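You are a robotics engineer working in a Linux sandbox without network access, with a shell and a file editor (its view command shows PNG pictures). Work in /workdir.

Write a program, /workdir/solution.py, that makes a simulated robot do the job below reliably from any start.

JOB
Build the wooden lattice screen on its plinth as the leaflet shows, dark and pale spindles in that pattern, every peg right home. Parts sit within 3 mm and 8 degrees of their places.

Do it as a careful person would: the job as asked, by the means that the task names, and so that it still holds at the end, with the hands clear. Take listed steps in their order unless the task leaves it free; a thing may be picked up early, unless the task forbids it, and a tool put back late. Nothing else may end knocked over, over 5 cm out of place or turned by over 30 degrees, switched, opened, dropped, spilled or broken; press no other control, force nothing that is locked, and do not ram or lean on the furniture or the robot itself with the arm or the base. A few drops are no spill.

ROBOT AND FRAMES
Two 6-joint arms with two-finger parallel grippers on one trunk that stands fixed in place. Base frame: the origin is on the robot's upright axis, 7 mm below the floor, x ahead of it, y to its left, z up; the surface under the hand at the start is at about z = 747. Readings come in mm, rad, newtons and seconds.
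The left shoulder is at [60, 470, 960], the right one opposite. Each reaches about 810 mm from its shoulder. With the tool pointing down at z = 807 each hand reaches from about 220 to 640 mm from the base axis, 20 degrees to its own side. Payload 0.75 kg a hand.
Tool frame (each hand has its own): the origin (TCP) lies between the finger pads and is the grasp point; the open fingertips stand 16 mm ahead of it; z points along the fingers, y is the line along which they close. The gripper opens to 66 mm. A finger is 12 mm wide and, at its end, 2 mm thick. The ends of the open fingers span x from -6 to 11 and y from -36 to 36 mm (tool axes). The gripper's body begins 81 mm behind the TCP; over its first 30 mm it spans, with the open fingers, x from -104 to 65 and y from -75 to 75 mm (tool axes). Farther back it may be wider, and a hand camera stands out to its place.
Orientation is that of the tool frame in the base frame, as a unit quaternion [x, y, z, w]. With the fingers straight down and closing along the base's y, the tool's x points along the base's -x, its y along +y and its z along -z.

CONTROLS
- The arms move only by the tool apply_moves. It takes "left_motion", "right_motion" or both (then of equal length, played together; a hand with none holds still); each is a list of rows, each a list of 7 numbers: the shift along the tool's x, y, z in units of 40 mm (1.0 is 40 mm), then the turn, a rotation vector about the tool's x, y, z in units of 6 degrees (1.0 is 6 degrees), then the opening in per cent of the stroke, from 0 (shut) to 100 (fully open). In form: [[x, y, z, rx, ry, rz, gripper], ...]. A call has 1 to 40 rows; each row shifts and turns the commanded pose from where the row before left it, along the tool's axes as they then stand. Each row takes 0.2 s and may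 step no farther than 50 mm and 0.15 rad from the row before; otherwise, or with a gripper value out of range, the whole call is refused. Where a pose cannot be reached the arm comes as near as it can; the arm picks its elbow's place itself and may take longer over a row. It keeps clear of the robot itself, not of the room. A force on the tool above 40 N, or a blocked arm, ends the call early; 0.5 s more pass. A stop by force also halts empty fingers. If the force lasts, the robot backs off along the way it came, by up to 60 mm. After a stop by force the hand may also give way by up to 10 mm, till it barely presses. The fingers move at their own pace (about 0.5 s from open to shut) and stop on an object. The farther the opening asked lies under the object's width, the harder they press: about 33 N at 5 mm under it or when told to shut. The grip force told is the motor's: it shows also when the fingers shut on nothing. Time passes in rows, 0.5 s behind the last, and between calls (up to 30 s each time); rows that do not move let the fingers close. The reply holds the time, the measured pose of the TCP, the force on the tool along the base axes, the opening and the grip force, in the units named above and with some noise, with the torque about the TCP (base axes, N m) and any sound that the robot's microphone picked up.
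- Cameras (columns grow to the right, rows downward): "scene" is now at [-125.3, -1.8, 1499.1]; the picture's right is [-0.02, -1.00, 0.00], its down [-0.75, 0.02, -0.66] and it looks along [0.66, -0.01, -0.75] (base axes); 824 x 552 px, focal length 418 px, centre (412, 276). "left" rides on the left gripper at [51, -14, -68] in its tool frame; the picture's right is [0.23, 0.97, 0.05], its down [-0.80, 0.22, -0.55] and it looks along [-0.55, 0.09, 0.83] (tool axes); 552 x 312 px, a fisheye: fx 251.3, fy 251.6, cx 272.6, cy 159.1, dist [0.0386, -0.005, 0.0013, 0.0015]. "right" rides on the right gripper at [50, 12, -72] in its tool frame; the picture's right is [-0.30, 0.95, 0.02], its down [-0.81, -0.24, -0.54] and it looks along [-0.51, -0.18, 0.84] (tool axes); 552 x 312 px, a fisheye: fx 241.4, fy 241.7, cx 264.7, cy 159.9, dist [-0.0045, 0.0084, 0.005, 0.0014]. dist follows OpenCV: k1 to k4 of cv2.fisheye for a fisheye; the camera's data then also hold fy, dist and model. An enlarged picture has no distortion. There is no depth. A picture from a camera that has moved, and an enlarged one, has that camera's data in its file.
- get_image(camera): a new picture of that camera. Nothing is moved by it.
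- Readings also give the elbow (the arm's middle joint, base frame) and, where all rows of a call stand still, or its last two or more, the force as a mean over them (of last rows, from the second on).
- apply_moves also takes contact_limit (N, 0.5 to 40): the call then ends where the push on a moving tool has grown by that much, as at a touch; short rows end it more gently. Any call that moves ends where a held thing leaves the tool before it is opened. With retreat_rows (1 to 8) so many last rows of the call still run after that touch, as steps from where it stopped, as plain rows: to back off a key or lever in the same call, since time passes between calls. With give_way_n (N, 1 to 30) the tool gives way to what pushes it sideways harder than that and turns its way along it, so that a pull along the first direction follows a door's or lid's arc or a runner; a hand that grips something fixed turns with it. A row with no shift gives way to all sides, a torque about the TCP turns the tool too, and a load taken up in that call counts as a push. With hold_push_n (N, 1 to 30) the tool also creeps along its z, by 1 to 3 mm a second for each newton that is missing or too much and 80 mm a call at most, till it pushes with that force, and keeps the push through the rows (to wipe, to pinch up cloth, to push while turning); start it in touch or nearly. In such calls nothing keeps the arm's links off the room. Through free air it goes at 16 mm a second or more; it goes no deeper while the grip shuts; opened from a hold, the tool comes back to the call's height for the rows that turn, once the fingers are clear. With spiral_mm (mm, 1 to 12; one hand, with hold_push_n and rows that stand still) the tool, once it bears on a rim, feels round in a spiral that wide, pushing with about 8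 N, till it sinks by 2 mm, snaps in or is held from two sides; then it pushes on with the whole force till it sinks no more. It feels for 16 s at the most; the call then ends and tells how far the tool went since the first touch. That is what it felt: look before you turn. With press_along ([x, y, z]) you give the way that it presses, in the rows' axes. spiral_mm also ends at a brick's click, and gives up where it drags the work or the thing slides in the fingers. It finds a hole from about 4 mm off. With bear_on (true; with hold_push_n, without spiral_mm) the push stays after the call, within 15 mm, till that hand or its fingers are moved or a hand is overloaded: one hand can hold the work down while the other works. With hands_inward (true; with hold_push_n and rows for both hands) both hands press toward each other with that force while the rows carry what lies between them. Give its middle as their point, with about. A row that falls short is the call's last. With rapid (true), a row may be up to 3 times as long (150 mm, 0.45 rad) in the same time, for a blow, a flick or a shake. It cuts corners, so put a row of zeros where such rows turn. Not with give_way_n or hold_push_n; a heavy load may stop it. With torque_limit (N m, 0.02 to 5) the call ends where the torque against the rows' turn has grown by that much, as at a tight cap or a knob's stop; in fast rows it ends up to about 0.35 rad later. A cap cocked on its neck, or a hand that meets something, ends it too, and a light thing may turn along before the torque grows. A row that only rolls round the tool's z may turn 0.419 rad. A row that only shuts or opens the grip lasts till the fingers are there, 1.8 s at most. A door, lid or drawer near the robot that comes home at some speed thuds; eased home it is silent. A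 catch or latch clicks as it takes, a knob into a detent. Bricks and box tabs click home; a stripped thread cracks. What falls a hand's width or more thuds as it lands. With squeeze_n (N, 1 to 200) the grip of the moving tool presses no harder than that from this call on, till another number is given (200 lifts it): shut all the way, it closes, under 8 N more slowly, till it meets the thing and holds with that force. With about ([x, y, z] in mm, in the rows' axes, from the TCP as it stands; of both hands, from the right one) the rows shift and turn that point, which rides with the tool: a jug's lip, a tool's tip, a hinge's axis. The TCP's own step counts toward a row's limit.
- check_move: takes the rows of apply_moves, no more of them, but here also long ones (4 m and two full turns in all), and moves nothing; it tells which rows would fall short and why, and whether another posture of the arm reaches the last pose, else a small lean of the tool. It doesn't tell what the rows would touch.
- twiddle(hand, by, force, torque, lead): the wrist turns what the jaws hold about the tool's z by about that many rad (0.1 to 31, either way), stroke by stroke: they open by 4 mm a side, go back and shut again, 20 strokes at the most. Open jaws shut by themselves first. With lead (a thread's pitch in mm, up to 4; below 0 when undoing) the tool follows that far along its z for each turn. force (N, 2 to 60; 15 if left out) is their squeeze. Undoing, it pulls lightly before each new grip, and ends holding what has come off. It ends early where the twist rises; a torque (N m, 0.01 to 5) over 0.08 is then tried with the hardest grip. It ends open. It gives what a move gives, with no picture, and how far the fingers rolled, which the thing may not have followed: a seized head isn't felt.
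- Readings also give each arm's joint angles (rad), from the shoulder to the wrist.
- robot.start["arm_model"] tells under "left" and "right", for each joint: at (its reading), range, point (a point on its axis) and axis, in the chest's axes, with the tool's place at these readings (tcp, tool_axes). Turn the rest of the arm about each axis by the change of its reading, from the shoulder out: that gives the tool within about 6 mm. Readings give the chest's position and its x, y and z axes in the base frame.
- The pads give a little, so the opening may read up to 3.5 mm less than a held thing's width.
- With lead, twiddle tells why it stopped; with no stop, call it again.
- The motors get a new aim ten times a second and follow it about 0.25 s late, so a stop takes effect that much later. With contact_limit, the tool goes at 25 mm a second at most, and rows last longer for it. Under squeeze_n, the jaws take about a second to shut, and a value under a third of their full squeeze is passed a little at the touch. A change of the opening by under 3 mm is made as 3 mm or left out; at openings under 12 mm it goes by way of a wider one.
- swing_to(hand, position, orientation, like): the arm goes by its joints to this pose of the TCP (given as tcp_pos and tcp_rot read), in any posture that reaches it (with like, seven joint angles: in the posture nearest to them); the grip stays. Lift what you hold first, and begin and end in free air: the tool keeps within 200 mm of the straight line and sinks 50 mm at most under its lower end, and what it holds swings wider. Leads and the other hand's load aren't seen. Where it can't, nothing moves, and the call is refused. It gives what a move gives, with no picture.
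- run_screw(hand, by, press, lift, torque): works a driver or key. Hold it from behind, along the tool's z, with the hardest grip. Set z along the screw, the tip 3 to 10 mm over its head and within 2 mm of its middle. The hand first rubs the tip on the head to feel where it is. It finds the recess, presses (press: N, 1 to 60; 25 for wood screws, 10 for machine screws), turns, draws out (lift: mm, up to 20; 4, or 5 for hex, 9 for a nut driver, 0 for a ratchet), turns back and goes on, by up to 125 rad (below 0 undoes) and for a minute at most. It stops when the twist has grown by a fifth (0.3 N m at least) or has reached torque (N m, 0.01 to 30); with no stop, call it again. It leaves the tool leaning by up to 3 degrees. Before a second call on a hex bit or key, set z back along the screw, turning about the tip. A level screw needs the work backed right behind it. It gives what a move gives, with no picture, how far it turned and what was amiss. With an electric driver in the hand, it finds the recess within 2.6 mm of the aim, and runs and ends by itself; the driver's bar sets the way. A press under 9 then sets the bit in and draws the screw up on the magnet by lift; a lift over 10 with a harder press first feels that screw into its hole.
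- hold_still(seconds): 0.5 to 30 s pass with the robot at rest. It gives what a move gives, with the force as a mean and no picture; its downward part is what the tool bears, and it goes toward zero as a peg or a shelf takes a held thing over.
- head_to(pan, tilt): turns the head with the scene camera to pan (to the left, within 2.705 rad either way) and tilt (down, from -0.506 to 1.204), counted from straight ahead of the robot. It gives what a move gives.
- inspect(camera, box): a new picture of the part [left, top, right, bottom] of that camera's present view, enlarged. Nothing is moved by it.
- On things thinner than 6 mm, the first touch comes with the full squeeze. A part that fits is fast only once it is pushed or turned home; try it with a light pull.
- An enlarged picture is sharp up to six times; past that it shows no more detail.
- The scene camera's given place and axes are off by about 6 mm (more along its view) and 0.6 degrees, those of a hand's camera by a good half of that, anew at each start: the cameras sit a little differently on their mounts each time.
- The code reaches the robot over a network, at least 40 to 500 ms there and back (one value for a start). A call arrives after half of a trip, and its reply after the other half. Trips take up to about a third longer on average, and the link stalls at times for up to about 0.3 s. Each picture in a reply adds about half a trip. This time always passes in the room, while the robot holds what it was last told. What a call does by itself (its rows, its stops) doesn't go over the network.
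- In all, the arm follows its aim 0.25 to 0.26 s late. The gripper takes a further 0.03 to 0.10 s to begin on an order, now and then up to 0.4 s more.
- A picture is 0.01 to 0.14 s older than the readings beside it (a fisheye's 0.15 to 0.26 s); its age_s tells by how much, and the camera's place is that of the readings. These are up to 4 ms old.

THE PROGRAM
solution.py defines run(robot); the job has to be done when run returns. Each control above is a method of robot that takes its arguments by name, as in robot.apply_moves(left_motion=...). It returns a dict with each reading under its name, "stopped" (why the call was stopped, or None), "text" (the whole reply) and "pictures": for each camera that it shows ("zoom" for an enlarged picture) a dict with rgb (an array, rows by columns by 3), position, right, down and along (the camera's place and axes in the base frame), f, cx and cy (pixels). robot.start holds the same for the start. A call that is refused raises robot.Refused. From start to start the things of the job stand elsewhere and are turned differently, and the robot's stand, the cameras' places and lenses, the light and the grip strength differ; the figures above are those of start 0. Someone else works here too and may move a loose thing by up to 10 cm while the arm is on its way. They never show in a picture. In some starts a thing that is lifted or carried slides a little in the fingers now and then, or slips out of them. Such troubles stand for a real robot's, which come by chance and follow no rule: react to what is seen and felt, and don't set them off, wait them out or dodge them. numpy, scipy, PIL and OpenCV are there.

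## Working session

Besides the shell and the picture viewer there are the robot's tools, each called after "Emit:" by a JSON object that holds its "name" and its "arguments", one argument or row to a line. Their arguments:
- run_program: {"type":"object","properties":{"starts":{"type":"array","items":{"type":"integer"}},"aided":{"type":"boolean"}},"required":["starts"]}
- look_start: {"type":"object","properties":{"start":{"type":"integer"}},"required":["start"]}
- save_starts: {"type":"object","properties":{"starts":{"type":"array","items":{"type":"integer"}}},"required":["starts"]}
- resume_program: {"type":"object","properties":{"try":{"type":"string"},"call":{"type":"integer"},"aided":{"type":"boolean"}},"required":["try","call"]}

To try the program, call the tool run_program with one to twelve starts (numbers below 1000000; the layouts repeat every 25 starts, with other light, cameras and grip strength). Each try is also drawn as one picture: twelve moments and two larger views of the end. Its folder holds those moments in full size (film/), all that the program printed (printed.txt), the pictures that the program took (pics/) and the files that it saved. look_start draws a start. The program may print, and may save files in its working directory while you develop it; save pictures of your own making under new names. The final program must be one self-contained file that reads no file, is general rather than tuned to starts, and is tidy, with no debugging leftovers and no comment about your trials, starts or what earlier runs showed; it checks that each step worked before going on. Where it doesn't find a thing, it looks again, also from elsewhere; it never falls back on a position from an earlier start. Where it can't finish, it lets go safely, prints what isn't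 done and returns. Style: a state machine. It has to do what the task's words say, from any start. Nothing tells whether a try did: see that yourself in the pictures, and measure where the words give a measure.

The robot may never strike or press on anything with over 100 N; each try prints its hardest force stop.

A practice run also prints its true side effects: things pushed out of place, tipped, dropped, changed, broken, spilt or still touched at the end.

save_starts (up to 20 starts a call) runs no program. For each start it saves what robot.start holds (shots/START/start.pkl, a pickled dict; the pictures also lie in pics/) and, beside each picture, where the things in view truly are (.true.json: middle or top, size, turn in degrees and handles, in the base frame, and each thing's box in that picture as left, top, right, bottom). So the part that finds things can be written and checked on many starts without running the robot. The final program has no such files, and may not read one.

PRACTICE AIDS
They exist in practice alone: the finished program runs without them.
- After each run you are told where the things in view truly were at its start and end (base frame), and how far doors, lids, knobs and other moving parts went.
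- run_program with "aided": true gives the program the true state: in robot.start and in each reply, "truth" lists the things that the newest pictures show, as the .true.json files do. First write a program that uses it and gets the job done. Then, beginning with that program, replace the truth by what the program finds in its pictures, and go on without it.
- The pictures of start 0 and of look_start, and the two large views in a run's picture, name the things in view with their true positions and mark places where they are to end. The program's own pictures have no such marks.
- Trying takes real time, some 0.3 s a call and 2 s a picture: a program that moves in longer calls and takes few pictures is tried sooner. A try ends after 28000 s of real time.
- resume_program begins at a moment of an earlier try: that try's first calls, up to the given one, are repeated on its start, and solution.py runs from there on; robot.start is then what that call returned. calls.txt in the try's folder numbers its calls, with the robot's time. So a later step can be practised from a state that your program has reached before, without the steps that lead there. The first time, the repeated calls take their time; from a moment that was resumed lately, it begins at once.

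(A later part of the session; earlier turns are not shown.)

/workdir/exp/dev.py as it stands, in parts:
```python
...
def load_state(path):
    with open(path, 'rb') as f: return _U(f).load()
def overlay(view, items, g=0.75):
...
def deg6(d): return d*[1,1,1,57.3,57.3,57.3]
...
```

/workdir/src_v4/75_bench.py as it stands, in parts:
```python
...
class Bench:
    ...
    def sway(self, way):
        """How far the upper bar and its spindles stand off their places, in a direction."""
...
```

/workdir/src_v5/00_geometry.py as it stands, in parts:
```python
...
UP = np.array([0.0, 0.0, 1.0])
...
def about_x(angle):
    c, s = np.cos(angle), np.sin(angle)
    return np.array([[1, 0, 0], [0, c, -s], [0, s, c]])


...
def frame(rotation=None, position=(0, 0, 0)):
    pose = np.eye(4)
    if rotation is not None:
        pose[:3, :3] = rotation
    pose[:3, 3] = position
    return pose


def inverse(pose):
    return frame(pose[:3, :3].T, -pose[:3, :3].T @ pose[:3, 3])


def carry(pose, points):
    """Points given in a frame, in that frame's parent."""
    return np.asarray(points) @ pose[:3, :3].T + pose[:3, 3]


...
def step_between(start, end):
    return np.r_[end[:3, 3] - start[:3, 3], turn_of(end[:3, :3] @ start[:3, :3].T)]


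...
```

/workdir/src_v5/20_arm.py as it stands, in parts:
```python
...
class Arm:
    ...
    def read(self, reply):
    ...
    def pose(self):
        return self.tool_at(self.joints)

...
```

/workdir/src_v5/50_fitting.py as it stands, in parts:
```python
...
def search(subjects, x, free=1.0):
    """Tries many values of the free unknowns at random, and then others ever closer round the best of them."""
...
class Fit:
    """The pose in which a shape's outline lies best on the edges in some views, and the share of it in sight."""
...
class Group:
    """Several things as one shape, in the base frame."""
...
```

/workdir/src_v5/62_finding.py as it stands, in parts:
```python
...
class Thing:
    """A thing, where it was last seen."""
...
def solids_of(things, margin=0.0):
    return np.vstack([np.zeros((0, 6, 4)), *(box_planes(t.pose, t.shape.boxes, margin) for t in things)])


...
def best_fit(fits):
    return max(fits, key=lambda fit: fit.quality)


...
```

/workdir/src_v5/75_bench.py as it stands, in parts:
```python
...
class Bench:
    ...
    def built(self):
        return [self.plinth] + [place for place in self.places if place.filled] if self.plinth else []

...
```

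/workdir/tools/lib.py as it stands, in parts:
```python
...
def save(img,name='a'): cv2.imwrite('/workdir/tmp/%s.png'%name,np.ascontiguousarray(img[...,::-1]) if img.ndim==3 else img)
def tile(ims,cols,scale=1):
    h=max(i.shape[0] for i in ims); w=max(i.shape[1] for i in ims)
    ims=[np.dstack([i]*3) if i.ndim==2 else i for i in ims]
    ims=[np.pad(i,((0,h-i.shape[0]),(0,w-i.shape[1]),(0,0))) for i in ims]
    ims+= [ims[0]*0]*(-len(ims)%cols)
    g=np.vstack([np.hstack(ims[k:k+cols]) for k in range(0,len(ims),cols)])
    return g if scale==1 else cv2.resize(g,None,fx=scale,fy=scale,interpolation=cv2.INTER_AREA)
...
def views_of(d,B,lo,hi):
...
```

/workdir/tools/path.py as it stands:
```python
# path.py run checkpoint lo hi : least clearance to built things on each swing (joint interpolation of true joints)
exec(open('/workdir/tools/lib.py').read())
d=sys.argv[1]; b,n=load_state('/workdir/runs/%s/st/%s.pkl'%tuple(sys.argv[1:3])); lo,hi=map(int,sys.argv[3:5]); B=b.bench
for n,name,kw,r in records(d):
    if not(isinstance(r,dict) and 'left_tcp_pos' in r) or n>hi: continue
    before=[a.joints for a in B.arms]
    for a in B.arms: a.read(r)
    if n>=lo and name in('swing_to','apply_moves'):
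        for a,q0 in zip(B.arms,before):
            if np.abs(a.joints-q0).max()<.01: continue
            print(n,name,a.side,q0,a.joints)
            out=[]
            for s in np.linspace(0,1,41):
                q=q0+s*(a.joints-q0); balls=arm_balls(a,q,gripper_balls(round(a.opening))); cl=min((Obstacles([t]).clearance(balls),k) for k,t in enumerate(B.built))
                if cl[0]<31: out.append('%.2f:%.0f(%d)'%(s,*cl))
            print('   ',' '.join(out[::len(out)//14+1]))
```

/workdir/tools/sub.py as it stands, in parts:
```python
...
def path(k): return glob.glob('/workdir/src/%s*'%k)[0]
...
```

View /workdir/tmp/a.png

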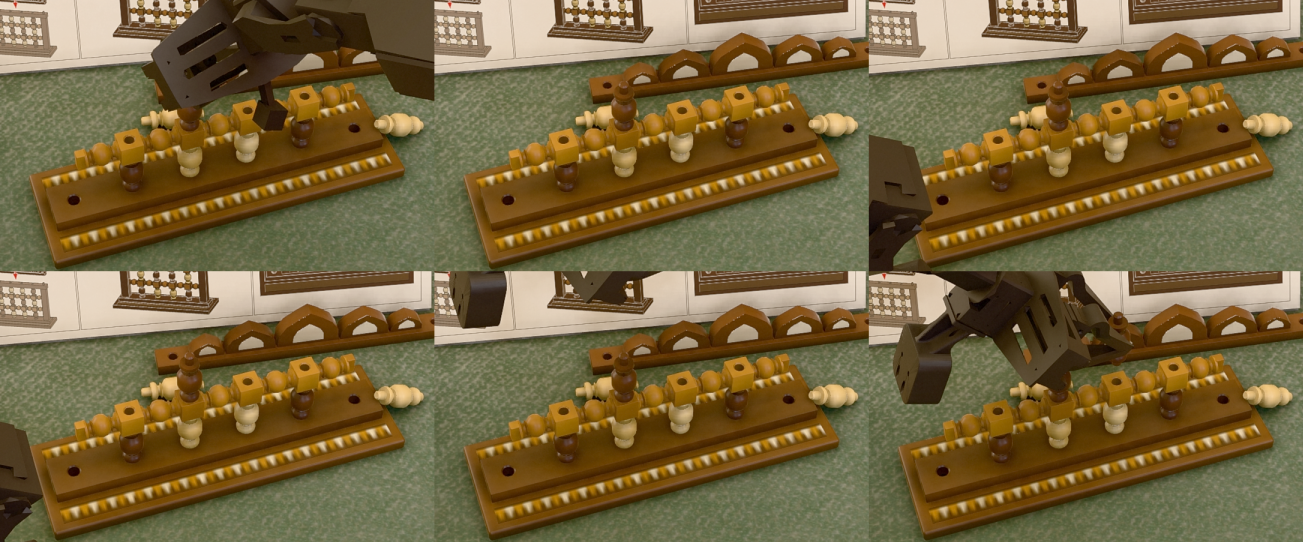

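```bash
cd /workdir
for s in 58 53 30 37 32; do echo "== $s"; grep -E "JOB 1[456] stile|tongues|turned|pushed" runs/030_start$s/out.txt | sed -e 's/from \[[^]]*\]//' -e 's/  */ /g' | awk '/JOB/{print; next} {$1=$1; $2=""; printf "%s ", $0} /turned/{print ""}' | cut -c1-260; done
```

```text
== 58
[663 965s] JOB 15 stile left cost 1.8 ((0, 0, 142), -65, 180, 0.0, 0) to [578.75 177.63 855.51] [ 0.85 0.59 1.66 -0.83 1.73 -0.69] [0.19 0.89 1.05 1.18 1.35 1.26]
[694 1001s] JOB 15 stile left cost 2.8 ((0, 0, 142), -65, 180, 0.0, 0) to [578.88 177.31 855.51] [ 1.07 0.47 2.11 -0.82 0.58 1.94] [0.19 0.89 1.05 1.18 1.35 1.26]
[715  tongues [ 5.85 -0.56 5.62 -1.1 ] [723  tongues [5.9 0.24 5.59 1.9 ] [723  pushed [ 1.73 -0.39 2.22 -0.29] [725  tongues [5.94 0.12 5.68 2.31] [725  turned [-0.41 -0.73 -0.76 -0.57] depths [2.45 2.55] 
[741 1072s] JOB 16 stile right cost 2.6 ((0, 0, 142), -50, 90, 0.0, 0) to [549.7 -80.66 855.51] [0.15 0.17 2.17 1.46 0.53 1.19] [ 0.89 0.72 1.21 -0.95 0.92 -1.64]
[763  tongues [ 6.03 -0.09 6.2 0.79] [772  tongues [6.19 2.37 6.45 4.5 ] [772  pushed [ 0.46 -0.27 1.38 0.3 ] [774  tongues [6.91 1.27 7.14 3.06] [774  turned [-3.76 -1.6 -3.29 -1.42] depths [-1.57 -0.57] 
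[783  tongues [5.99 0.68 6.04 1.82] [791  tongues [6.37 1.99 6.4 4.35] [791  pushed [-1.2 0.24 -0.48 1.03] [793  tongues [6.75 1.29 9.66 2.84] [793  turned [-2.17 -2.42 -1.81 -2.19] depths [ 0.4 -1.62] 
[802  tongues [6.6 0.62 7.24 1.24] [809  tongues [6.56 1.97 7.14 4.51] [809  pushed [ 0.97 -0.55 1.55 -0.56] [811  tongues [6.62 2.72 7.31 4.16] [811  turned [-2.15 1.65 -1.81 1.62] depths [0.7 1.42] 
[820  tongues [6.35 1.02 6.73 2.29] [828  tongues [6.47 2.32 6.85 5.8 ] [828  pushed [ 2.05 -0.48 2.47 -0.48] [830  tongues [6.52 1.45 7.01 3.07] [830  turned [ 0.29 -0.81 0.28 -0.63] depths [3.11 3.49] 
== 53
[723 917s] JOB 15 stile left cost 5.0 ((0, 0, 142), -65, 270, 0.0, 0) to [558.52 16. 852.76] [0.2 0.85 1.16 1.08 1.58 1.08] [ 0.95 0.82 1.2 -1.4 0.74 -1.37]
[745  tongues [5.97 0.22 6.19 0.15] [753  tongues [ 5.84 -1.59 5.92 -4.05] [753  pushed [ 2.79 -0.9 3.45 -0.81] [755  tongues [ 6.37 -0.88 6.55 -2.22] [755  turned [-2.76 -2.18 -2.3 -1.91] depths [-0.35 0.52] 
[764  tongues [ 6.99 -0.26 7.16 -0.95] [776  tongues [ 6.56 -1.71 7.03 -4.37] [776  pushed [3.38 0.18 3.52 0.29] [778  tongues [ 6.64 -2.52 7.13 -5.06] [778  turned [-1.46 0.97 -1.09 0.48] depths [1.39 2.23] 
[796 1024s] JOB 16 stile right cost 0.8 ((0, 0, 142), -36, 180, 0.0, 0) to [ 526.69 -237. 852.76] [ 0.47 0.18 2.02 -0.58 1.3 -0.85] [0.24 0.48 1.52 0.7 1.02 1.59]
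[818  tongues [ 5.52 -0.14 5.07 -0.81] [827  tongues [ 5.51 -0.65 5.08 -2.52] [827  pushed [ 2.55 -1.03 3.21 0.01] [829  tongues [ 5.5 -1.79 5.14 -3.96] [829  turned [0.27 0.78 0.2 0.77] depths [3.19 3.55] 
== 30
[668 819s] JOB 15 stile left cost 1.0 ((0, 0, 142), -36, 180, 0.0, 0) to [460.22 148.41 865.59] [-0.08 0.39 1.64 0.7 1.12 1.39] [0.5 0.33 1.72 0.68 0.76 1.89]
[688  tongues [ 5.66 -0.62 5.81 -0.81] [695  tongues [ 5.7 -0.2 6.18 -2.37] [695  pushed [2.5 0.59 2.52 0.87] [697  tongues [ 5.62 -1.49 5.29 -3.62] [697  turned [-0.22 0.31 -0.38 0.15] depths [2.81 3.96] 
[718 876s] JOB 16 stile right cost 1.9 ((0, 0, 142), -50, 180, 0.0, 0) to [522.96 -99.89 865.59] [ 0.66 -0.02 2.4 -1.37 0.69 -1.09] [0.4 0.79 1.03 0.91 1.29 1.47]
[739  tongues [6.44 0.49 6.9 0.66] [747  tongues [ 6.47 -0.51 7.06 -1.75] [747  pushed [ 3.13 -1.24 3.28 -0.31] [749  tongues [ 6.49 -0.17 7.05 -1.02] [749  turned [ 0.1 -0.75 0.29 -0.81] depths [3.01 3.73] 
== 37
[638 800s] JOB 15 stile left cost 7.3 ((0, 0, 142), -65, 270, 0.0, 0) to [508.68 -78.3 862.92] [ 0.65 0.72 1.39 -1.81 0.32 -1.18] [ 1.07 0.91 0.99 -1.28 0.71 -1.56]
[658  tongues [6.15 0.83 6.61 0.63] [665  tongues [ 5.95 -0.19 6.46 -1.53] [665  pushed [ 3.32 -2.03 3.47 -0.78] [667  tongues [ 5.97 -1.54 6.6 -3.19] [667  turned [ 0.01 0.78 -0.06 0.51] depths [2.98 3.31] 
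[689 864s] JOB 16 stile right cost 0.3 ((0, 0, 142), -12, 0, 0.0, 0) to [ 434.37 -310.95 862.92] [ 0.01 -0.08 2.18 -0.2 1.16 -0.92] [ 0.48 0.34 1.58 -0.15 1.37 -0.74]
[708  tongues [ 5.46 -0.47 4.99 -0.23] [715  tongues [ 5.44 -2.27 5.06 -4.43] [715  pushed [3.44 0.21 3.91 0.05] [717  tongues [ 5.57 -2.63 5.14 -4.81] [717  turned [0.69 0.61 0.63 0.37] depths [3.55 4.05] 
== 32
[551 776s] JOB 15 stile left cost 3.1 ((0, 0, 142), -65, 180, 0.0, 0) to [529.07 99.16 848.43] [ 0.57 0.68 1.53 -1.5 0.89 -1.09] [0.34 0.97 0.91 1.15 1.44 1.28]
[573  tongues [ 6.45 -0.5 6.6 -1.02] [580  tongues [6.45 0.68 6.58 2.16] [580  pushed [3.25 0.35 3.76 0.51] [582  tongues [6.43 0.67 6.57 1.83] [582  turned [-0.12 -0.43 -0.15 -0.3 ] depths [2.82 3.27] 
[618 867s] JOB 16 stile right cost 2.2 ((0, 0, 142), -50, 90, 0.0, 0) to [ 444.56 -138.35 848.43] [0.04 0.48 1.71 1.12 0.86 1.3 ] [ 1.03 0.5 1.63 -1.02 1.08 -1.22]
[641  tongues [ 6.32 -0.38 6.11 0.95] [648  tongues [ 6.63 -3. 6.47 -0.4 ] [648  pushed [ 3.89 -0.96 4.21 2.42] [650  tongues [ 6.84 -3.3 7.88 -3.15] [650  turned [-1.32 0.33 -1.18 0.65] depths [1.33 0.78] 
[659  tongues [ 6.87 -1.35 7.06 -0.48] [667  tongues [ 6.57 -2.68 7.15 -0.6 ] [667  pushed [ 3.06 -0.94 3.08 2.58] [669  tongues [ 7.87 -3.57 9.86 -3.31] [669  turned [-0.67 0.61 -0.73 0.86] depths [ 0.94 -0.03] 
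[678  tongues [ 6.85 -1.23 7.42 -0.69] [685  tongues [ 6.44 -3.39 7.16 -0.76] [685  pushed [ 2.43 -0.33 2.88 3.72] [687  tongues [ 9.07 -2.3 10.9 -1.51] [687  turned [0.39 1.85 0.38 1.92] depths [ 0.62 -0. ] 
[696  tongues [ 6.87 -1.19 7.43 -0.85] [704  tongues [ 7.06 -3.12 7.92 -1.01] [704  pushed [ 2.52 -1.08 2.93 2.66] [706  tongues [ 9.19 -3.06 11.78 -3.67] [706  turned [-0.62 1.78 -0.47 1.8 ] depths [ 0.14 -0.95] 
[715  tongues [ 7.01 -1.02 7.53 -1.08] [723  tongues [ 9.35 -4.29 9.74 -0.49] [723  pushed [ 0.73 -2.13 1.22 3.98] [725  tongues [10.89 -1.44 14.95 -0.39] [725  turned [-1.36 0.32 -1.09 0.64] depths [-0.05 -2.95] 
[771 1096s] JOB 16 stile right cost 4.7 ((0, 0, 142), -80, 90, 0.0, 0) to [ 444.39 -138.5 848.43] [ 0.94 0.54 1.89 0.16 0.57 -0.65] [ 1.13 0.69 1.69 -1.52 1.38 -0.77]
[790  tongues [6.79 0.31 6.31 1.55] [819  tongues [6.79 0.37 6.27 1.66] [848  tongues [6.74 0.51 6.31 1.6 ] [877  tongues [6.72 0.52 6.29 1.61] [909 1252s] JOB 16 stile right cost 4.8 ((0, 0, 142), -80, 90, 0.0, 0) to [ 444.4 -138.5 848.43] [ 0.94 0.54 1.89 0.
[928  tongues [6.79 0.3 6.27 1.6 ] [957  tongues [6.77 0.3 6.26 1.64] [986  tongues [6.78 0.36 6.24 1.65] [1015  tongues [6.71 0.41 6.28 1.65] [1047 1406s] JOB 16 stile right cost 4.9 ((0, 0, 142), -80, 90, 0.0, 0) to [ 444.4 -138.52 848.43] [ 0.94 0.54 1.89 0
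[1066  tongues [6.8 0.43 6.28 1.63] 
```

```bash
cd /workdir && cat src/40_shapes.py | sed -n 1,218p; cat src/50_fitting.py
```

```text
# ---------------------------------------------------------------- the shapes of the parts

COLUMNS = np.array([-78.0, -26.0, 26.0, 78.0])
POSTS = np.array([-130.0, 130.0])
SPINDLE_PROFILE = [(4.4, 10.4), (7.05, 9.05), (9.5, 5.4), (10.9, 6.8), (12, 4.6), (13.9, 4.6), (15.4, 7.4),
                   (17.7, 8.35), (20, 7.8), (20.01, 3.9), (27.75, 3.9), (29, 2.65), (29.01, 0)]
ARCHES = [(0, 30, 39.5), (56, 24, 27.5), (-56, 24, 27.5), (98, 16, 17.5), (-98, 16, 17.5)]
CHAMFER = 1.05
STILE_HOLE = np.array([100.0, 27.0, 17.0])


def carry_planes(pose, planes):
    """Planes (normal and offset) given in a frame, in that frame's parent."""
    normals = planes[..., :3] @ pose[:3, :3].T
    return np.concatenate([normals, planes[..., 3:] + normals @ pose[:3, 3:]], -1)


def box_planes(pose, boxes, margin=0.0):
    """Boxes (middle and half size, in a frame) as the six planes of each: normal and offset, in the parent."""
    normals = np.vstack([pose[:3, :3].T, -pose[:3, :3].T])
    offsets = carry(pose, boxes[:, :3]) @ normals.T + np.tile(boxes[:, 3:], 2) + margin
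    return np.concatenate([np.broadcast_to(normals, (len(boxes), 6, 3)), offsets[..., None]], -1)


def finger_planes(tool, opening, margin):
    """The two wedge-shaped fingers and their roots, each as six planes."""
    wedges = []
    for side in (-1, 1):
        normals = unit([(0, -side, -0.1), (0, side, 0.41), (1, 0, 0.2), (-1, 0, 0.42), (0, 0, 1), (0, 0, -1)])
        y = side * opening / 2
        points = np.array([(0, y, 17), (0, y + 1.5 * side, 17), (8, 0, 17), (-0.5, 0, 17), (0, 0, 17), (0, 0, -45)])
        normals = normals @ tool[:3, :3].T
        wedges.append(np.c_[normals, (normals * carry(tool, points)).sum(1) + margin])
    roots = np.array([(0, side * (opening / 2 + 16), -52, 29, 10, 11) for side in (-1, 1)])
    return np.vstack([wedges, box_planes(tool, roots, margin)])


def heights_over(points, solids):
    """How far each point lies outside each of the six planes of each solid."""
    planes = np.float32(solids).reshape(-1, 4)
    return (planes[:, :3] @ np.float32(points).T - planes[:, 3:]).reshape(len(solids), 6, len(points))


def hidden(points, eye, solids):
    """Which points the eye cannot see for the solids."""
    heights = heights_over(points, solids)
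    rate = heights_over(eye[None], solids) - heights + 1e-9
    crossing = -heights / rate
    return (np.where(rate < 0, crossing, 0).max(1) < np.where(rate > 0, crossing, 1).min(1)).any(0)


def gaps(points, solids):
    """About how far each point lies outside each solid."""
    return heights_over(points, solids).max(1)


def box_points(boxes, spacing):
    """Points spread over the faces of boxes."""
    points = []
    for box in boxes:
        steps = (np.linspace(-1, 1, int(2 * half / spacing) + 2) for half in box[3:])
        grid = np.array(list(itertools.product(*steps)))
        points.append(box[:3] + box[3:] * grid[np.abs(grid).max(1) == 1])
    return np.vstack(points)


def strokes(corners, spacing):
    """Points and tangents along a chain of straight lines."""
    rows = []
    for start, end in zip(np.array(corners, float), np.array(corners[1:], float)):
        count = int(np.clip(np.sqrt(norm(end - start) * 20) / spacing, 1, 40))
        rows += [np.r_[start + (end - start) * (k + 0.5) / count, unit(end - start)] for k in range(count)]
    return np.array(rows)


class Turned:
    """A body turned about z, given by pairs of height and radius from the bottom up."""

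    def __init__(self, profile):
        self.profile = profile
        self.flanks = strokes(profile, 2.6)
        slopes, rings = unit(np.diff(profile, axis=0)), []
        for corner, before, after in zip(profile[1:], slopes, slopes[1:]):
            bend = before[1] * after[0] - before[0] * after[1]
            if bend > 0:
                angles = np.linspace(0, 2 * np.pi, int(8 + 3 * corner[1]), endpoint=False)
                rings += [(*corner, angle, bend, *before, *after) for angle in angles]
        self.rings = np.array(rings)

    def contour(self, eye):
        """Points and tangents of the outline and of the sharp rims."""
        far, bearing = norm(eye[:2]) + 1e-6, heading(eye)
        z, r, dz, dr = self.flanks.T
        cosine = (r + dr * (eye[2] - z) / np.maximum(dz, 1e-6)) / far
        rows = []
        for angle in bearing + np.arccos(np.clip(cosine, -1, 1)) * [[-1], [1]]:
            c, s = np.cos(angle), np.sin(angle)
            rows.append(np.array([r * c, r * s, z, dr * c, dr * s, dz]).T[np.abs(cosine) < 1])
        z, r, angle, bend = self.rings[:, :4].T
        before, after = (dz * (far * np.cos(angle) - r) > dr * (eye[2] - z)
                         for dz, dr in (self.rings[:, 4:6].T, self.rings[:, 6:].T))
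        c, s = np.cos(bearing + angle), np.sin(bearing + angle)
        rows.append(np.array([r * c, r * s, z, -s, c, 0 * c]).T[np.where(bend > 0.9, before | after, before ^ after)])
        return np.vstack(rows)

    def hides(self, points, eye):
        march = points[:, None] + unit(eye - points)[:, None] * 0.7 * 1.21 ** np.arange(22)[:, None]
        radii = np.interp(march[..., 2], *self.profile.T, left=0, right=0)
        return (np.hypot(march[..., 0], march[..., 1]) < radii - 0.15).any(1)


class Shape:
    """A part's form at a scale: boxes that hold it, sharp edges, holes from above and turned sections."""

    def __init__(self, scale):
        self.scale = scale
        self.blocks = np.zeros((0, 6))
        self.boxes = np.zeros((0, 6))
        self.edges = np.zeros((0, 6))
        self.holes = np.zeros((0, 4))
        self.turned = []

    def add_box(self, middle, half):
        self.boxes = np.vstack([self.boxes, self.scale * np.r_[middle, half]])

    def add_edges(self, corners):
        self.edges = np.vstack([self.edges, strokes(self.scale * np.array(corners), 4.0)])

    def add_block(self, middle, half):
        self.add_box(middle, half)
        self.blocks = np.vstack([self.blocks, self.boxes[-1]])
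        for axis, a, b in itertools.product(range(3), (-1, 1), (-1, 1)):
            self.add_edges([middle + np.roll([end, a, b], axis) * half for end in (-1, 1)])

    def add_holes(self, xs, y, z, radius):
        self.holes = np.vstack([self.holes, [self.scale * np.array([x, y, z, radius]) for x in xs]])

    def add_turned(self, profile):
        self.turned.append(Turned(self.scale * np.array(profile, float)))

    def skin(self):
        return box_points(self.boxes, 7)

    def aspects(self):
        """Short outlines as seen from afar, at every ten degrees from z toward x."""
        outlines = [np.hstack(self.outline(about_y(np.radians(angle))[:, 2] * 500)) for angle in range(0, 91, 10)]
        return np.array([rows[np.linspace(0, len(rows) - 1, 48).astype(int)] for rows in outlines])

    def rims(self, eye):
        """The outline of the dark of each hole."""
        angles = np.arange(16) * np.pi / 8
        out = np.c_[np.cos(angles), np.sin(angles), 0 * angles]
        rims = self.holes[:, None, :3] + self.holes[:, None, 3:] * out
        facing = ((eye - rims) * (UP - out)).sum(-1, keepdims=True) > 0
        rims = rims + CHAMFER * self.scale * np.where(facing, -UP, out)
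        rows = np.concatenate([rims, np.broadcast_to(np.cross(UP, out), rims.shape)], -1)
        return rows[unit(eye - self.holes[:, :3])[:, 2] > 0.3].reshape(-1, 6)

    def outline(self, eye):
        """Points and tangents of the edges that show from an eye, all in the part's frame."""
        rows = np.vstack([self.edges, *(body.contour(eye) for body in self.turned)])
        rows = np.vstack([rows[~hidden(rows[:, :3], eye, box_planes(frame(), self.blocks, -0.15))], self.rims(eye)])
        for body in self.turned:
            rows = rows[~body.hides(rows[:, :3], eye)]
        return rows[:, :3], rows[:, 3:]


def make_shapes(scale):
    """The shapes of the kit. Long parts lie along their x, with the origin in the middle of the underside."""
    shapes = {kind: Shape(scale) for kind in ("plinth", "spindle", "bar", "stile", "rail", "crest", "rack")}
    plinth, spindle, bar, stile, rail, crest, rack = shapes.values()

    plinth.add_block((0, 0, 6), (159.5, 49.5, 5.5))
    plinth.add_block((0, 0, 18), (150, 20, 6))
    plinth.add_holes(COLUMNS, 0, 24, 4.25)
    plinth.add_holes(POSTS, 0, 24, 5.15)

    spindle.add_turned([(-z, r) for z, r in SPINDLE_PROFILE[::-1]] + SPINDLE_PROFILE)
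    for half in ((10, 10, 8), (8, 8, 20), (3.9, 3.9, 29)):
        spindle.add_box((0, 0, 0), half)

    for x in COLUMNS:
        bar.add_block((x, 0, 10), (10, 10, 10))
    for x in (-120.25, 120.25):
        bar.add_block((x, 0, 10), (3.75, 3.75, 8))
    bar.add_holes(COLUMNS, 0, 20, 4.2)
    bar.add_box((0, 0, 10), (116, 8.5, 8.5))
    bar.blocks = np.vstack([bar.blocks, bar.boxes[-1]])

    stile.add_block((-3.5, 0, 80), (8.5, 12, 80))
    for y in (-8.4, 8.4):
        stile.add_block((8.5, y, 80), (3.5, 3.6, 80))
    joint = (np.abs(stile.edges[:, 0] - 5 * scale) < 0.01) & (np.abs(stile.edges[:, 1]) > 4 * scale)
    stile.edges = stile.edges[~joint]
    stile.add_turned([(160, 3.9), (186.75, 3.9), (188, 2.65), (188.01, 0)])
    stile.add_turned([(-12.01, 0), (-12, 3.6), (-10.75, 4.85), (0, 4.85)])
    stile.add_box((0, 0, 88), (4.5, 4.5, 100))

    rail.add_block((0, 0, 9), (146, 12, 9))
    rail.add_holes([*COLUMNS, *POSTS], 0, 18, 4.25)

    crest.add_block((0, 0, 6), (146, 12, 6))
    crest.add_holes(POSTS, 0, 12, 4.25)
    for x, half, height in ARCHES:
        crest.add_box((x, 0, 12 + height / 2), (half, 7, height / 2))
        crest.blocks = np.vstack([crest.blocks, scale * np.array([x, 0, 12, 0.75 * half, 7, 0.6 * height])])
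        arch = [(0, 0), (1, 0), (1, 0.33), (0.75, 0.62), (0, 1)]
        for y, side in itertools.product((-7, 7), (-1, 1)):
            crest.add_edges([(x + side * half * u, y, 12 + height * v) for u, v in arch[1:]])
            crest.add_edges([(x + side * half * u / 2, y, 15 + 0.59 * height * v) for u, v in arch])

    rack.add_block((0, 0, 2.25), (125, 52, 2.25))
    for y in (-27, 27):
        rack.add_block((0, y, 10.5), (120, 15, 6))
        rack.add_holes((-100, -40, 20), y, 16.5, 4.25)
    return shapes
# ---------------------------------------------------------------- fitting a shape to pictures

BINS = 8


class Edges:
    """The edges in a picture."""

    def __init__(self, rgb):
        red, green, blue = cv2.split(np.log(rgb.astype(np.float32) + 14))
        tones = cv2.merge([0.5 * (red + green), 2.2 * (red - green), green - blue])
        self.tones = blur(tones, 0.8)
        gx, gy = (cv2.Sobel(cv2.pyrDown(tones), -1, k, 1 - k) / 8 for k in (1, 0))
        xx, xy, yy = (sum(cv2.split(product)) for product in (gx * gx, gx * gy, gy * gy))
        angles = np.arange(BINS, dtype=np.float32) * np.pi / BINS
        across = [np.sqrt(c * c * xx + 2 * c * s * xy + s * s * yy + 1e-6)
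                  for c, s in zip(np.cos(angles), np.sin(angles))]
        clear = [np.maximum(across[k] - 1.5 * across[k - BINS // 2], 0) for k in range(BINS)]
        floor = 0.02 + blur(np.sqrt(xx + yy), 4)
        self.clear = [np.uint8(255 * c / (c + floor)) for c in clear]
        self.maps = {}

    def near(self, u, v, normals, radius):
        """How clear an edge with the normal's direction lies within so many pixels of each pixel."""
        if radius not in self.maps:
            disc = cv2.getStructuringElement(cv2.MORPH_ELLIPSE, (2 * (radius // 4) + 1,) * 2)
            self.maps[radius] = np.array([blur(cv2.dilate(c, disc), radius / 4) for c in self.clear])
        _, rows, columns = self.maps[radius].shape
        bins = np.round(np.arctan2(normals[..., 1], normals[..., 0]) * BINS / np.pi).astype(np.int32) % BINS
        u, v = (np.clip(w * 0.5 + 0.5, 0, n - 1).astype(np.int32) for w, n in ((u, columns), (v, rows)))
        return self.maps[radius].take((bins[..., None] * rows + v) * columns + u)


class Sight:
    """The outline of a shape in one view, and how it moves with the unknowns of a fit."""

    def __init__(self, view, shape, pose_of, solids, x):
        self.view, self.shape, self.x = view, shape, x
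        pose = pose_of(x)
        points, tangents = shape.outline(local(pose, view.eye))
        seen = view.inside(view.project(carry(pose, points)), 4)
        seen[seen] = ~hidden(carry(pose, points[seen]), view.eye, np.vstack([solids, view.solids]))
        points, tangents, self.share = points[seen], tangents[seen], seen.mean()
        self.pixels, slope = jacobian(lambda x: view.project(carry(pose_of(x), points)).ravel(), x)
        self.pixels, self.slope = self.pixels.reshape(-1, 2), slope.reshape(-1, 2, len(x))
        self.along = unit(view.project(carry(pose, points + 0.1 * tangents)) - self.pixels)
        self.normals = self.along[:, ::-1] * [1, -1]
        self.zoom = view.f / np.median(np.r_[norm(carry(pose, points) - view.eye), norm(pose[:3, 3] - view.eye)])

    def scores(self, xs, radius):
        """The summed clearness of the edges under the outline, for many values of the unknowns."""
        some = slice(None, None, len(self.pixels) // 120 + 1)
        steps = np.float32(xs - self.x).T
        u, v = (np.float32(self.pixels[some, k, None]) + np.float32(self.slope[some, k]) @ steps for k in (0, 1))
        return self.view.edges.near(u, v, self.normals[some], radius).sum(0) * some.step / 255

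    def find_edges(self, search):
        """The clearest edges across the outline at each of its points: their offsets and their clearness."""
        offsets = np.arange(-search - 2, search + 3)
        grid = self.pixels[:, None] + offsets[:, None] * self.normals[:, None]
        colours = sum(cv2.remap(self.view.edges.tones, np.float32(grid + k * self.along[:, None]), None,
                                cv2.INTER_LINEAR, borderMode=cv2.BORDER_REPLICATE) for k in (-2, 0, 2)) / 3
        steep = norm(colours[:, 2:] - colours[:, :-2])
        three = np.array([steep[:, :-2], steep[:, 1:-1], steep[:, 2:]])
        floor = 0.015 + 1.5 * np.percentile(steep, 40, axis=1, keepdims=True)
        clear = np.where(three.argmax(0) == 1, three[1] ** 2 / (three[1] ** 2 + floor ** 2), 0)
        clear *= np.sqrt(three[1] / (cv2.dilate(three[1], np.ones((1, 9))) + 1e-6))
        best = np.argsort(-clear, axis=1)[:, :4]
        self.offsets = np.take_along_axis(offsets[2:-2] + np.clip(peak_offset(three), -1, 1), best, 1)
        self.clear = np.take_along_axis(clear, best, 1)
        self.rate = (self.slope * self.normals[..., None]).sum(1)

    def misses(self, x, tolerance):
        """For each point, how far off its likeliest edge is, and how much that counts."""
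        miss = self.offsets - (self.rate @ (x - self.x))[:, None]
        weight = self.clear / (1 + (miss / tolerance) ** 2) ** 2
        best = weight.argmax(1)[:, None]
        return np.take_along_axis(miss, best, 1)[:, 0], np.take_along_axis(weight, best, 1)[:, 0]


class Doubt:
    """The ways in which a pose may be off: shifts, turns (degrees) and growth, in and about a frame."""

    def __init__(self, about, spread):
        self.about, self.back, self.spread = about, inverse(about), spread
        spread = np.r_[spread, 0][:7] * np.array([1, 1, 1, *[np.pi / 180] * 3, 1])
        self.basis = np.diag(spread)[:, spread > 0]
        self.size = self.basis.shape[1]

    def __call__(self, x):
        step = self.basis @ x
        return self.about @ frame(turn(step[3:6]) * (1 + step[6]), step[:3]) @ self.back


def sights_of(subjects, x):
    """The sights worth having of some subjects, each a view, a shape, its pose by the unknowns, and solids."""
    sights = [Sight(*subject, x) for subject in subjects]
    return [sight for sight in sights if len(sight.pixels) >= 10]


def search(subjects, x, free=1.0):
    """Tries many values of the free unknowns at random, and then others ever closer round the best of them."""
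    sights, dice = sights_of(subjects, x), np.random.default_rng(0)
    if not sights:
        return x
    moves = free * np.sqrt(np.max([(sight.slope ** 2).sum(1).mean(0) for sight in sights], 0)) + 1e-6
    count = sum(len(sight.pixels) for sight in sights)
    xs = np.vstack([x, x + 1.2 * free * dice.normal(size=(2500, len(x)))])
    for radius in (13, 13, 6, 6, 3, 3)[0 if moves.max() > 20 else 2:]:
        score = sum(sight.scores(xs, radius) for sight in sights) / count
        best = xs[np.argsort(0.002 * (xs ** 2).sum(1) - score)[:30]]
        jitter = free * np.minimum(0.5 * radius / moves, 0.5)
        xs = np.vstack([best, np.repeat(best, 25, 0) + jitter * dice.normal(size=(750, len(x)))])
    return best[0]


def refine(subjects, x):
    """Draws the outlines onto the edges near them. Returns the unknowns and the sights, each with its weights."""
    for tolerances in ((5, 4, 3, 2), (2, 1.5, 1.5, 1.5)):
        sights = sights_of(subjects, x)
        for sight in sights:
            sight.find_edges(9)
        for tolerance in tolerances:
            normal, pull = np.eye(len(x)), -x
            for sight in sights:
                miss, weight = sight.misses(x, tolerance)
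                weighed = sight.rate.T * weight / (1.5 + 0.25 * sight.zoom) ** 2
                normal, pull = normal + weighed @ sight.rate, pull + weighed @ miss
            x = x + np.linalg.solve(normal, pull)
    for sight in sights:
        sight.weights = sight.misses(x, 2.5)[1]
        sight.end = x  # DEV
    return x, sights


def quality_of(sights):
    """The share of some outlines that lies on edges."""
    return np.concatenate([[0.0], *(sight.weights for sight in sights)]).mean()


class Fit:
    """The pose in which a shape's outline lies best on the edges in some views, and the share of it in sight."""

    def __init__(self, shape, start, spread, views, solids=np.zeros((0, 6, 4)), about=None):
        doubt = Doubt(start if about is None else about, spread)
        subjects = [(view, shape, lambda x: doubt(x) @ start, solids) for view in views
                    if view.inside(view.project(carry(start, shape.skin))).mean() > 0.1]
        x, self.sights = refine(subjects, search(subjects, np.zeros(doubt.size)))
        self.pose = doubt(x) @ start
        self.growth = norm(self.pose[:3, 0])
        self.pose[:3, :3] /= self.growth
        self.quality = quality_of(self.sights)
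        self.share = max((sight.share for sight in self.sights), default=0.0)


class Group:
    """Several things as one shape, in the base frame."""

    def __init__(self, things):
        self.things = things
        self.skin = np.vstack([thing.skin for thing in things])

    def outline(self, eye):
        rows = []
        for thing in self.things:
            points, tangents = thing.shape.outline(local(thing.pose, eye))
            points, tangents = carry(thing.pose, points), tangents @ thing.pose[:3, :3].T
            others = solids_of([other for other in self.things if other is not thing], -0.2)
            rows.append(np.c_[points, tangents][~hidden(points, eye, others)])
        return np.hsplit(np.vstack(rows), 2)


class Gauging:
    """A part by a hand and the things that are to take it, as the scene camera and that hand's camera show them.

    shift is how the seat has moved, and error leads from where the arm reckons a pose to where it is.
    pose is the part's, in the arm's reckoning.
    """

    def __init__(self, scene, close, seat, others, mouth, part, doubt):
        shift, error = Doubt(mouth, (2, 2, 0, 0, 0, 0.7)), Doubt(mouth, (1.5, 1.5, 1.5, 0.2, 0.2, 0.2))
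        group, behind, before = Group(seat), solids_of(seat + others, -0.2), solids_of([part] + others, 1.5)
        subjects = [(scene, group, lambda x: shift(x[:3]), before),
                    (close, group, lambda x: inverse(error(x[3:9])) @ shift(x[:3]), before),
                    (scene, part.shape, lambda x: error(x[3:9]) @ doubt(x[9:]) @ part.pose, behind),
                    (close, part.shape, lambda x: doubt(x[9:]) @ part.pose, behind)]
        stages = np.repeat([0, 1, 2], [3, 6, doubt.size])
        x = np.zeros(len(stages))
        for stage, some in enumerate((subjects[:1], subjects[1:2], subjects[2:])):
            x = search(some, x, stages == stage)
        x, self.sights = refine(subjects, x)
        self.shift, self.error, self.pose = shift(x[:3]), error(x[3:9]), doubt(x[9:]) @ part.pose
        self.seat_quality = quality_of([sight for sight in self.sights if sight.shape is group])
        self.quality = quality_of([sight for sight in self.sights if sight.shape is not group])
        log("  gauge", [(len(s.weights), round(float(s.weights.mean()), 2)) for s in self.sights], "shift", x[:3] * [2, 2, .7], "err", x[3:9] * np.repeat([1.5, .2], 3), "part", deg6((doubt.basis @ x[9:])[:6]))
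        note_sights(self.sights)  # DEV
```

```bash
cd /workdir && grep -n "class Thing" -A75 src/62_finding.py | sed -n 1,80p; cat > tmp/t3.py <<'E'
import glob,re,ast,numpy as np
rows=[]
for f in sorted(glob.glob('runs/025_*/out.txt')+glob.glob('runs/030_*/out.txt')):
    job=''
    for l in open(f):
        if ' JOB ' in l: job=' '.join(l.split()[3:6])
        m=re.search(r'gauge (\[.*?\]) shift',l)
        if m:
            s=ast.literal_eval(m.group(1))
            if len(s)>=3:
                s=s[:2]; n=sum(a for a,b in s); rows.append((round(sum(a*b for a,b in s)/n,2),n,f[5:16],l.split()[0],job))
rows.sort(); print(len(rows))
seen={}
for r in rows:
    if r[0]<.62: seen.setdefault((r[2],r[4]),[]).append((r[0],r[1]))
for k,v in seen.items(): print(k,v[0],v[-1],len(v))
E
python3 tmp/t3.py
```

```text
10:class Thing:
11-    """A thing, where it was last seen."""
12-
13-    pegged = False
14-
15-    def __init__(self, kind, shape, pose, tone=None):
16-        self.kind, self.shape, self.pose, self.tone = kind, shape, pose, tone
17-
18-    def __str__(self):
19-        return f"{self.tone} {self.kind}" if self.tone else self.kind
20-
21-    @property
22-    def skin(self):
23-        return carry(self.pose, self.shape.skin)
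24-
25-    @property
26-    def size(self):
27-        return norm(np.ptp(self.shape.skin, axis=0))
28-
29-    @property
30-    def middle(self):
31-        return carry(self.pose, (self.shape.skin.min(0) + self.shape.skin.max(0)) / 2)
32-
33-    @property
34-    def lead_ins(self):
35-        """The poses by way of which it may be brought here or taken away."""
36-        return [shifted(self.pose, 42 * UP)]
37-
38-
39-class Place(Thing):
40-    """A part as it is to sit on a base: the plinth, a rack or the mat."""
41-
42-    def __init__(self, kind, shape, tone, base, seat):
43-        self.kind, self.shape, self.tone, self.base, self.seat = kind, shape, tone, base, seat
44-        self.pegged = not isinstance(base, Mat)
45-        self.tongued = kind == "stile" and self.pegged and base.kind == "plinth"
46-        self.risk = 3.5 if kind in ("spindle", "stile") and seat[2, 2] < 0.5 else 2.0
47-        self.filled = False
48-
49-    @property
50-    def pose(self):
51-        return self.base.pose @ self.seat
52-
53-    @property
54-    def lead_ins(self):
55-        if self.tongued:
56-            return [self.pose @ frame(about_z(0.5 * side), (-11, -10 * side, 18)) for side in (-1, 1)]
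57-        return super().lead_ins
58-
59-
60-def slab(pose, middle, half):
61-    shape = Shape(1.0)
62-    shape.add_box(middle, half)
63-    return Thing("fixture", shape, pose)
64-
65-
66-def solids_of(things, margin=0.0):
67-    return np.vstack([np.zeros((0, 6, 4)), *(box_planes(t.pose, t.shape.boxes, margin) for t in things)])
68-
69-
70-def peaks(score, count, radius):
71-    """The cells of the highest peaks of a map."""
72-    tops = np.argwhere(score == cv2.dilate(score, np.ones((2 * radius + 1,) * 2)))
73-    return tops[np.argsort(-score[tuple(tops.T)])[:count]]
74-
75-
76-def resting(shape, axes):
77-    """The pose of a shape that is turned so and rests on the level z = 0, its middle over the origin."""
78-    points = shape.skin @ axes.T
79-    return frame(axes, -np.r_[(points.min(0) + points.max(0))[:2] / 2, points[:, 2].min()])
80-
81-
82-class Plan:
83-    """The scene camera's views drawn on the level of the mat: their edges, and where wood hides the felt."""
84-
85-    UNTOLD = 0.5
809
('030_start25', '9 dark spindle') (0.31, 1275) (0.34, 1089) 18
('025_start33', '14 dark spindle') (0.45, 1052) (0.51, 929) 3
('025_start28', '16 stile right') (0.54, 148) (0.61, 140) 13
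('030_start53', '8 dark spindle') (0.58, 1181) (0.58, 1181) 1
('030_start32', '7 pale spindle') (0.59, 1052) (0.59, 1052) 1
('030_start32', '9 dark spindle') (0.6, 581) (0.6, 581) 1
('025_start43', '15 dark spindle') (0.6, 1043) (0.6, 1043) 1
('030_start53', '15 stile left') (0.61, 87) (0.61, 87) 1
('030_start30', '12 dark spindle') (0.61, 188) (0.61, 188) 1
('030_start30', '6 pale spindle') (0.61, 1007) (0.61, 1007) 1
('025_start38', '17 rail left') (0.61, 1186) (0.61, 1186) 1
```

```bash
cd /workdir && cat > tmp/t4.py <<'E'
exec(open('/workdir/tools/lib.py').read())
d='030_start25'; b,n=load_state('runs/%s/st/454.pkl'%d); B=b.bench
b0,_=load_state('runs/%s/st/344.pkl'%d); B.plinth.pose=b0.bench.plinth.pose
views=views_of(d,B,467,468); bar=B.places[4]; s=bar.shape.scale
hinge=frame(bar.pose[:3,:3],bar.pose[:3,3]-40*s*UP)
fits=[]
for a in (0,-8,8,-16,16):
    start=hinge@frame(about_x(np.radians(a)))@inverse(hinge)@bar.pose
    f=Fit(bar.shape,start,(3,2,2.5,4,1,1),views,solids_of([]) if 0 else np.zeros((0,6,4)),hinge); fits.append(f)
    print(a,f.quality,deg6(step_between(frame(),inverse(bar.pose)@f.pose)))
f=best_fit(fits); sway=f.pose@inverse(bar.pose); out=[f]
for p in B.built[1:]:
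    if p is bar: continue
    g=Fit(p.shape,sway@p.pose,(1,2,1,4,2,0),views,solids_of([Thing('bar',bar.shape,f.pose)],-.2),frame(bar.pose[:3,:3],carry(sway,p.middle))); out.append(g)
    print(p,g.quality,deg6(step_between(frame(),inverse(p.pose)@g.pose)))
G=Group(B.built[1:])
for a in (0,-8,8,-16,16):
    g=Fit(G,hinge@frame(about_x(np.radians(a)))@inverse(hinge),(3,2,2.5,4,1,1),views,about=hinge); print('group',a,g.quality,deg6(step_between(frame(),inverse(bar.pose)@g.pose@bar.pose)))
save(tile([overlay(v,out) for v in views],2,.8))
E
python3 tmp/t4.py
```

```text
0 0.6135684557404381 [  2.86  12.91   3.09 -21.     0.68  -3.53]
-8 0.6180784769307073 [  2.92  12.82   2.93 -21.89   0.64  -3.63]
8 0.3264119795420332 [-0.75 -4.6   0.53  7.66  0.07 -0.15]
-16 0.6261300056345555 [  2.98  12.85   2.71 -22.61   0.62  -3.67]
16 0.32734609725130787 [ -2.18 -10.52  -2.44  16.35   0.91  -1.16]
dark spindle 0.6208767180605065 [  1.86   9.19   3.48 -24.26   2.34  -3.33]
dark spindle 0.41600180885218146 [-1.91 -4.93  4.88 17.25 -2.26 -3.33]
pale spindle 0.7060216305669713 [  1.6    6.96   4.03 -20.12   2.12  -3.37]
pale spindle 0.609841225593461 [-1.04 -4.61  4.07 19.41 -3.28 -3.13]
pale spindle 0.7006624767287678 [  8.73  35.73   1.79 -26.8   11.81  -1.43]
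pale spindle 0.7268002294081664 [ -2.96 -24.28   0.54  29.21   0.88  -3.98]
dark spindle 0.6405859564505669 [  3.46  31.68  -0.03 -27.13  -0.13  -3.83]
group 0 0.3806224005474855 [ 1.2   7.96  3.57 -9.45  0.05 -1.07]
group -8 0.4400338611831516 [  1.87  12.35   2.85 -21.03   1.93  -0.79]
group 8 0.31518804138894024 [-0.02  0.18  0.13  5.07 -1.91 -1.27]
group -16 0.43944522636471656 [  1.74  12.03   3.5  -21.87   2.19  -0.56]
group 16 0.31647531708507065 [ 0.41  2.03 -0.58  3.41 -1.7  -1.52]
```

View /workdir/tmp/a.png

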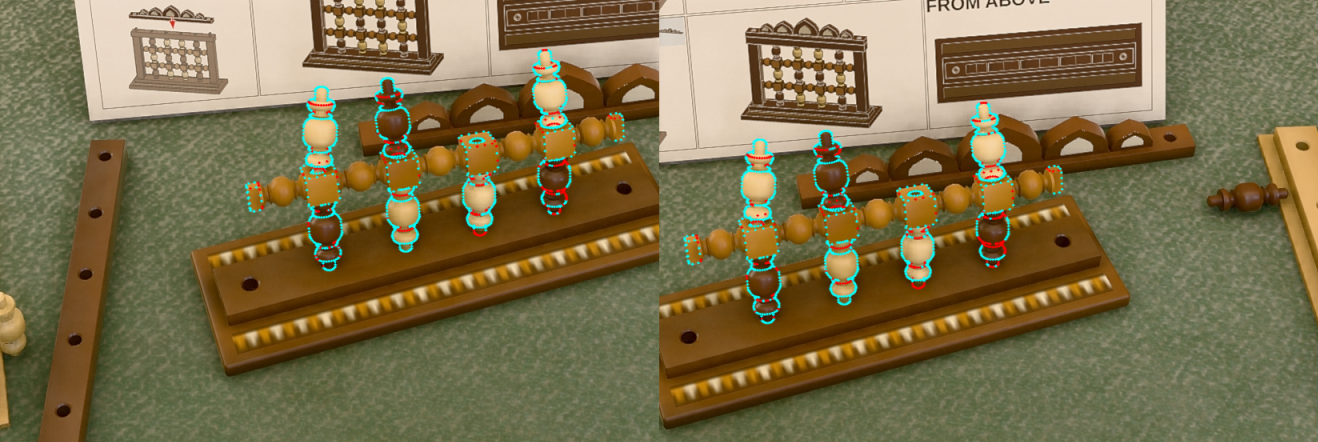

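```bash
cd /workdir && cat > tmp/t2.py <<'E'
exec(open('/workdir/tools/lib.py').read())
ims=[cv2.GaussianBlur(cv2.imread('runs/031_start25/snap%d.png'%n)[180:480,200:750,::-1].astype(np.float32),(0,0),1) for n in (344,345,347,355,357,358)]
save(tile([np.uint8(np.clip(128+4*(b/np.median(b/(a+1))-a),0,255)) for a,b in zip(ims,ims[1:])],3,.8))
E
python3 tmp/t2.py
```

```text
(no output)
```

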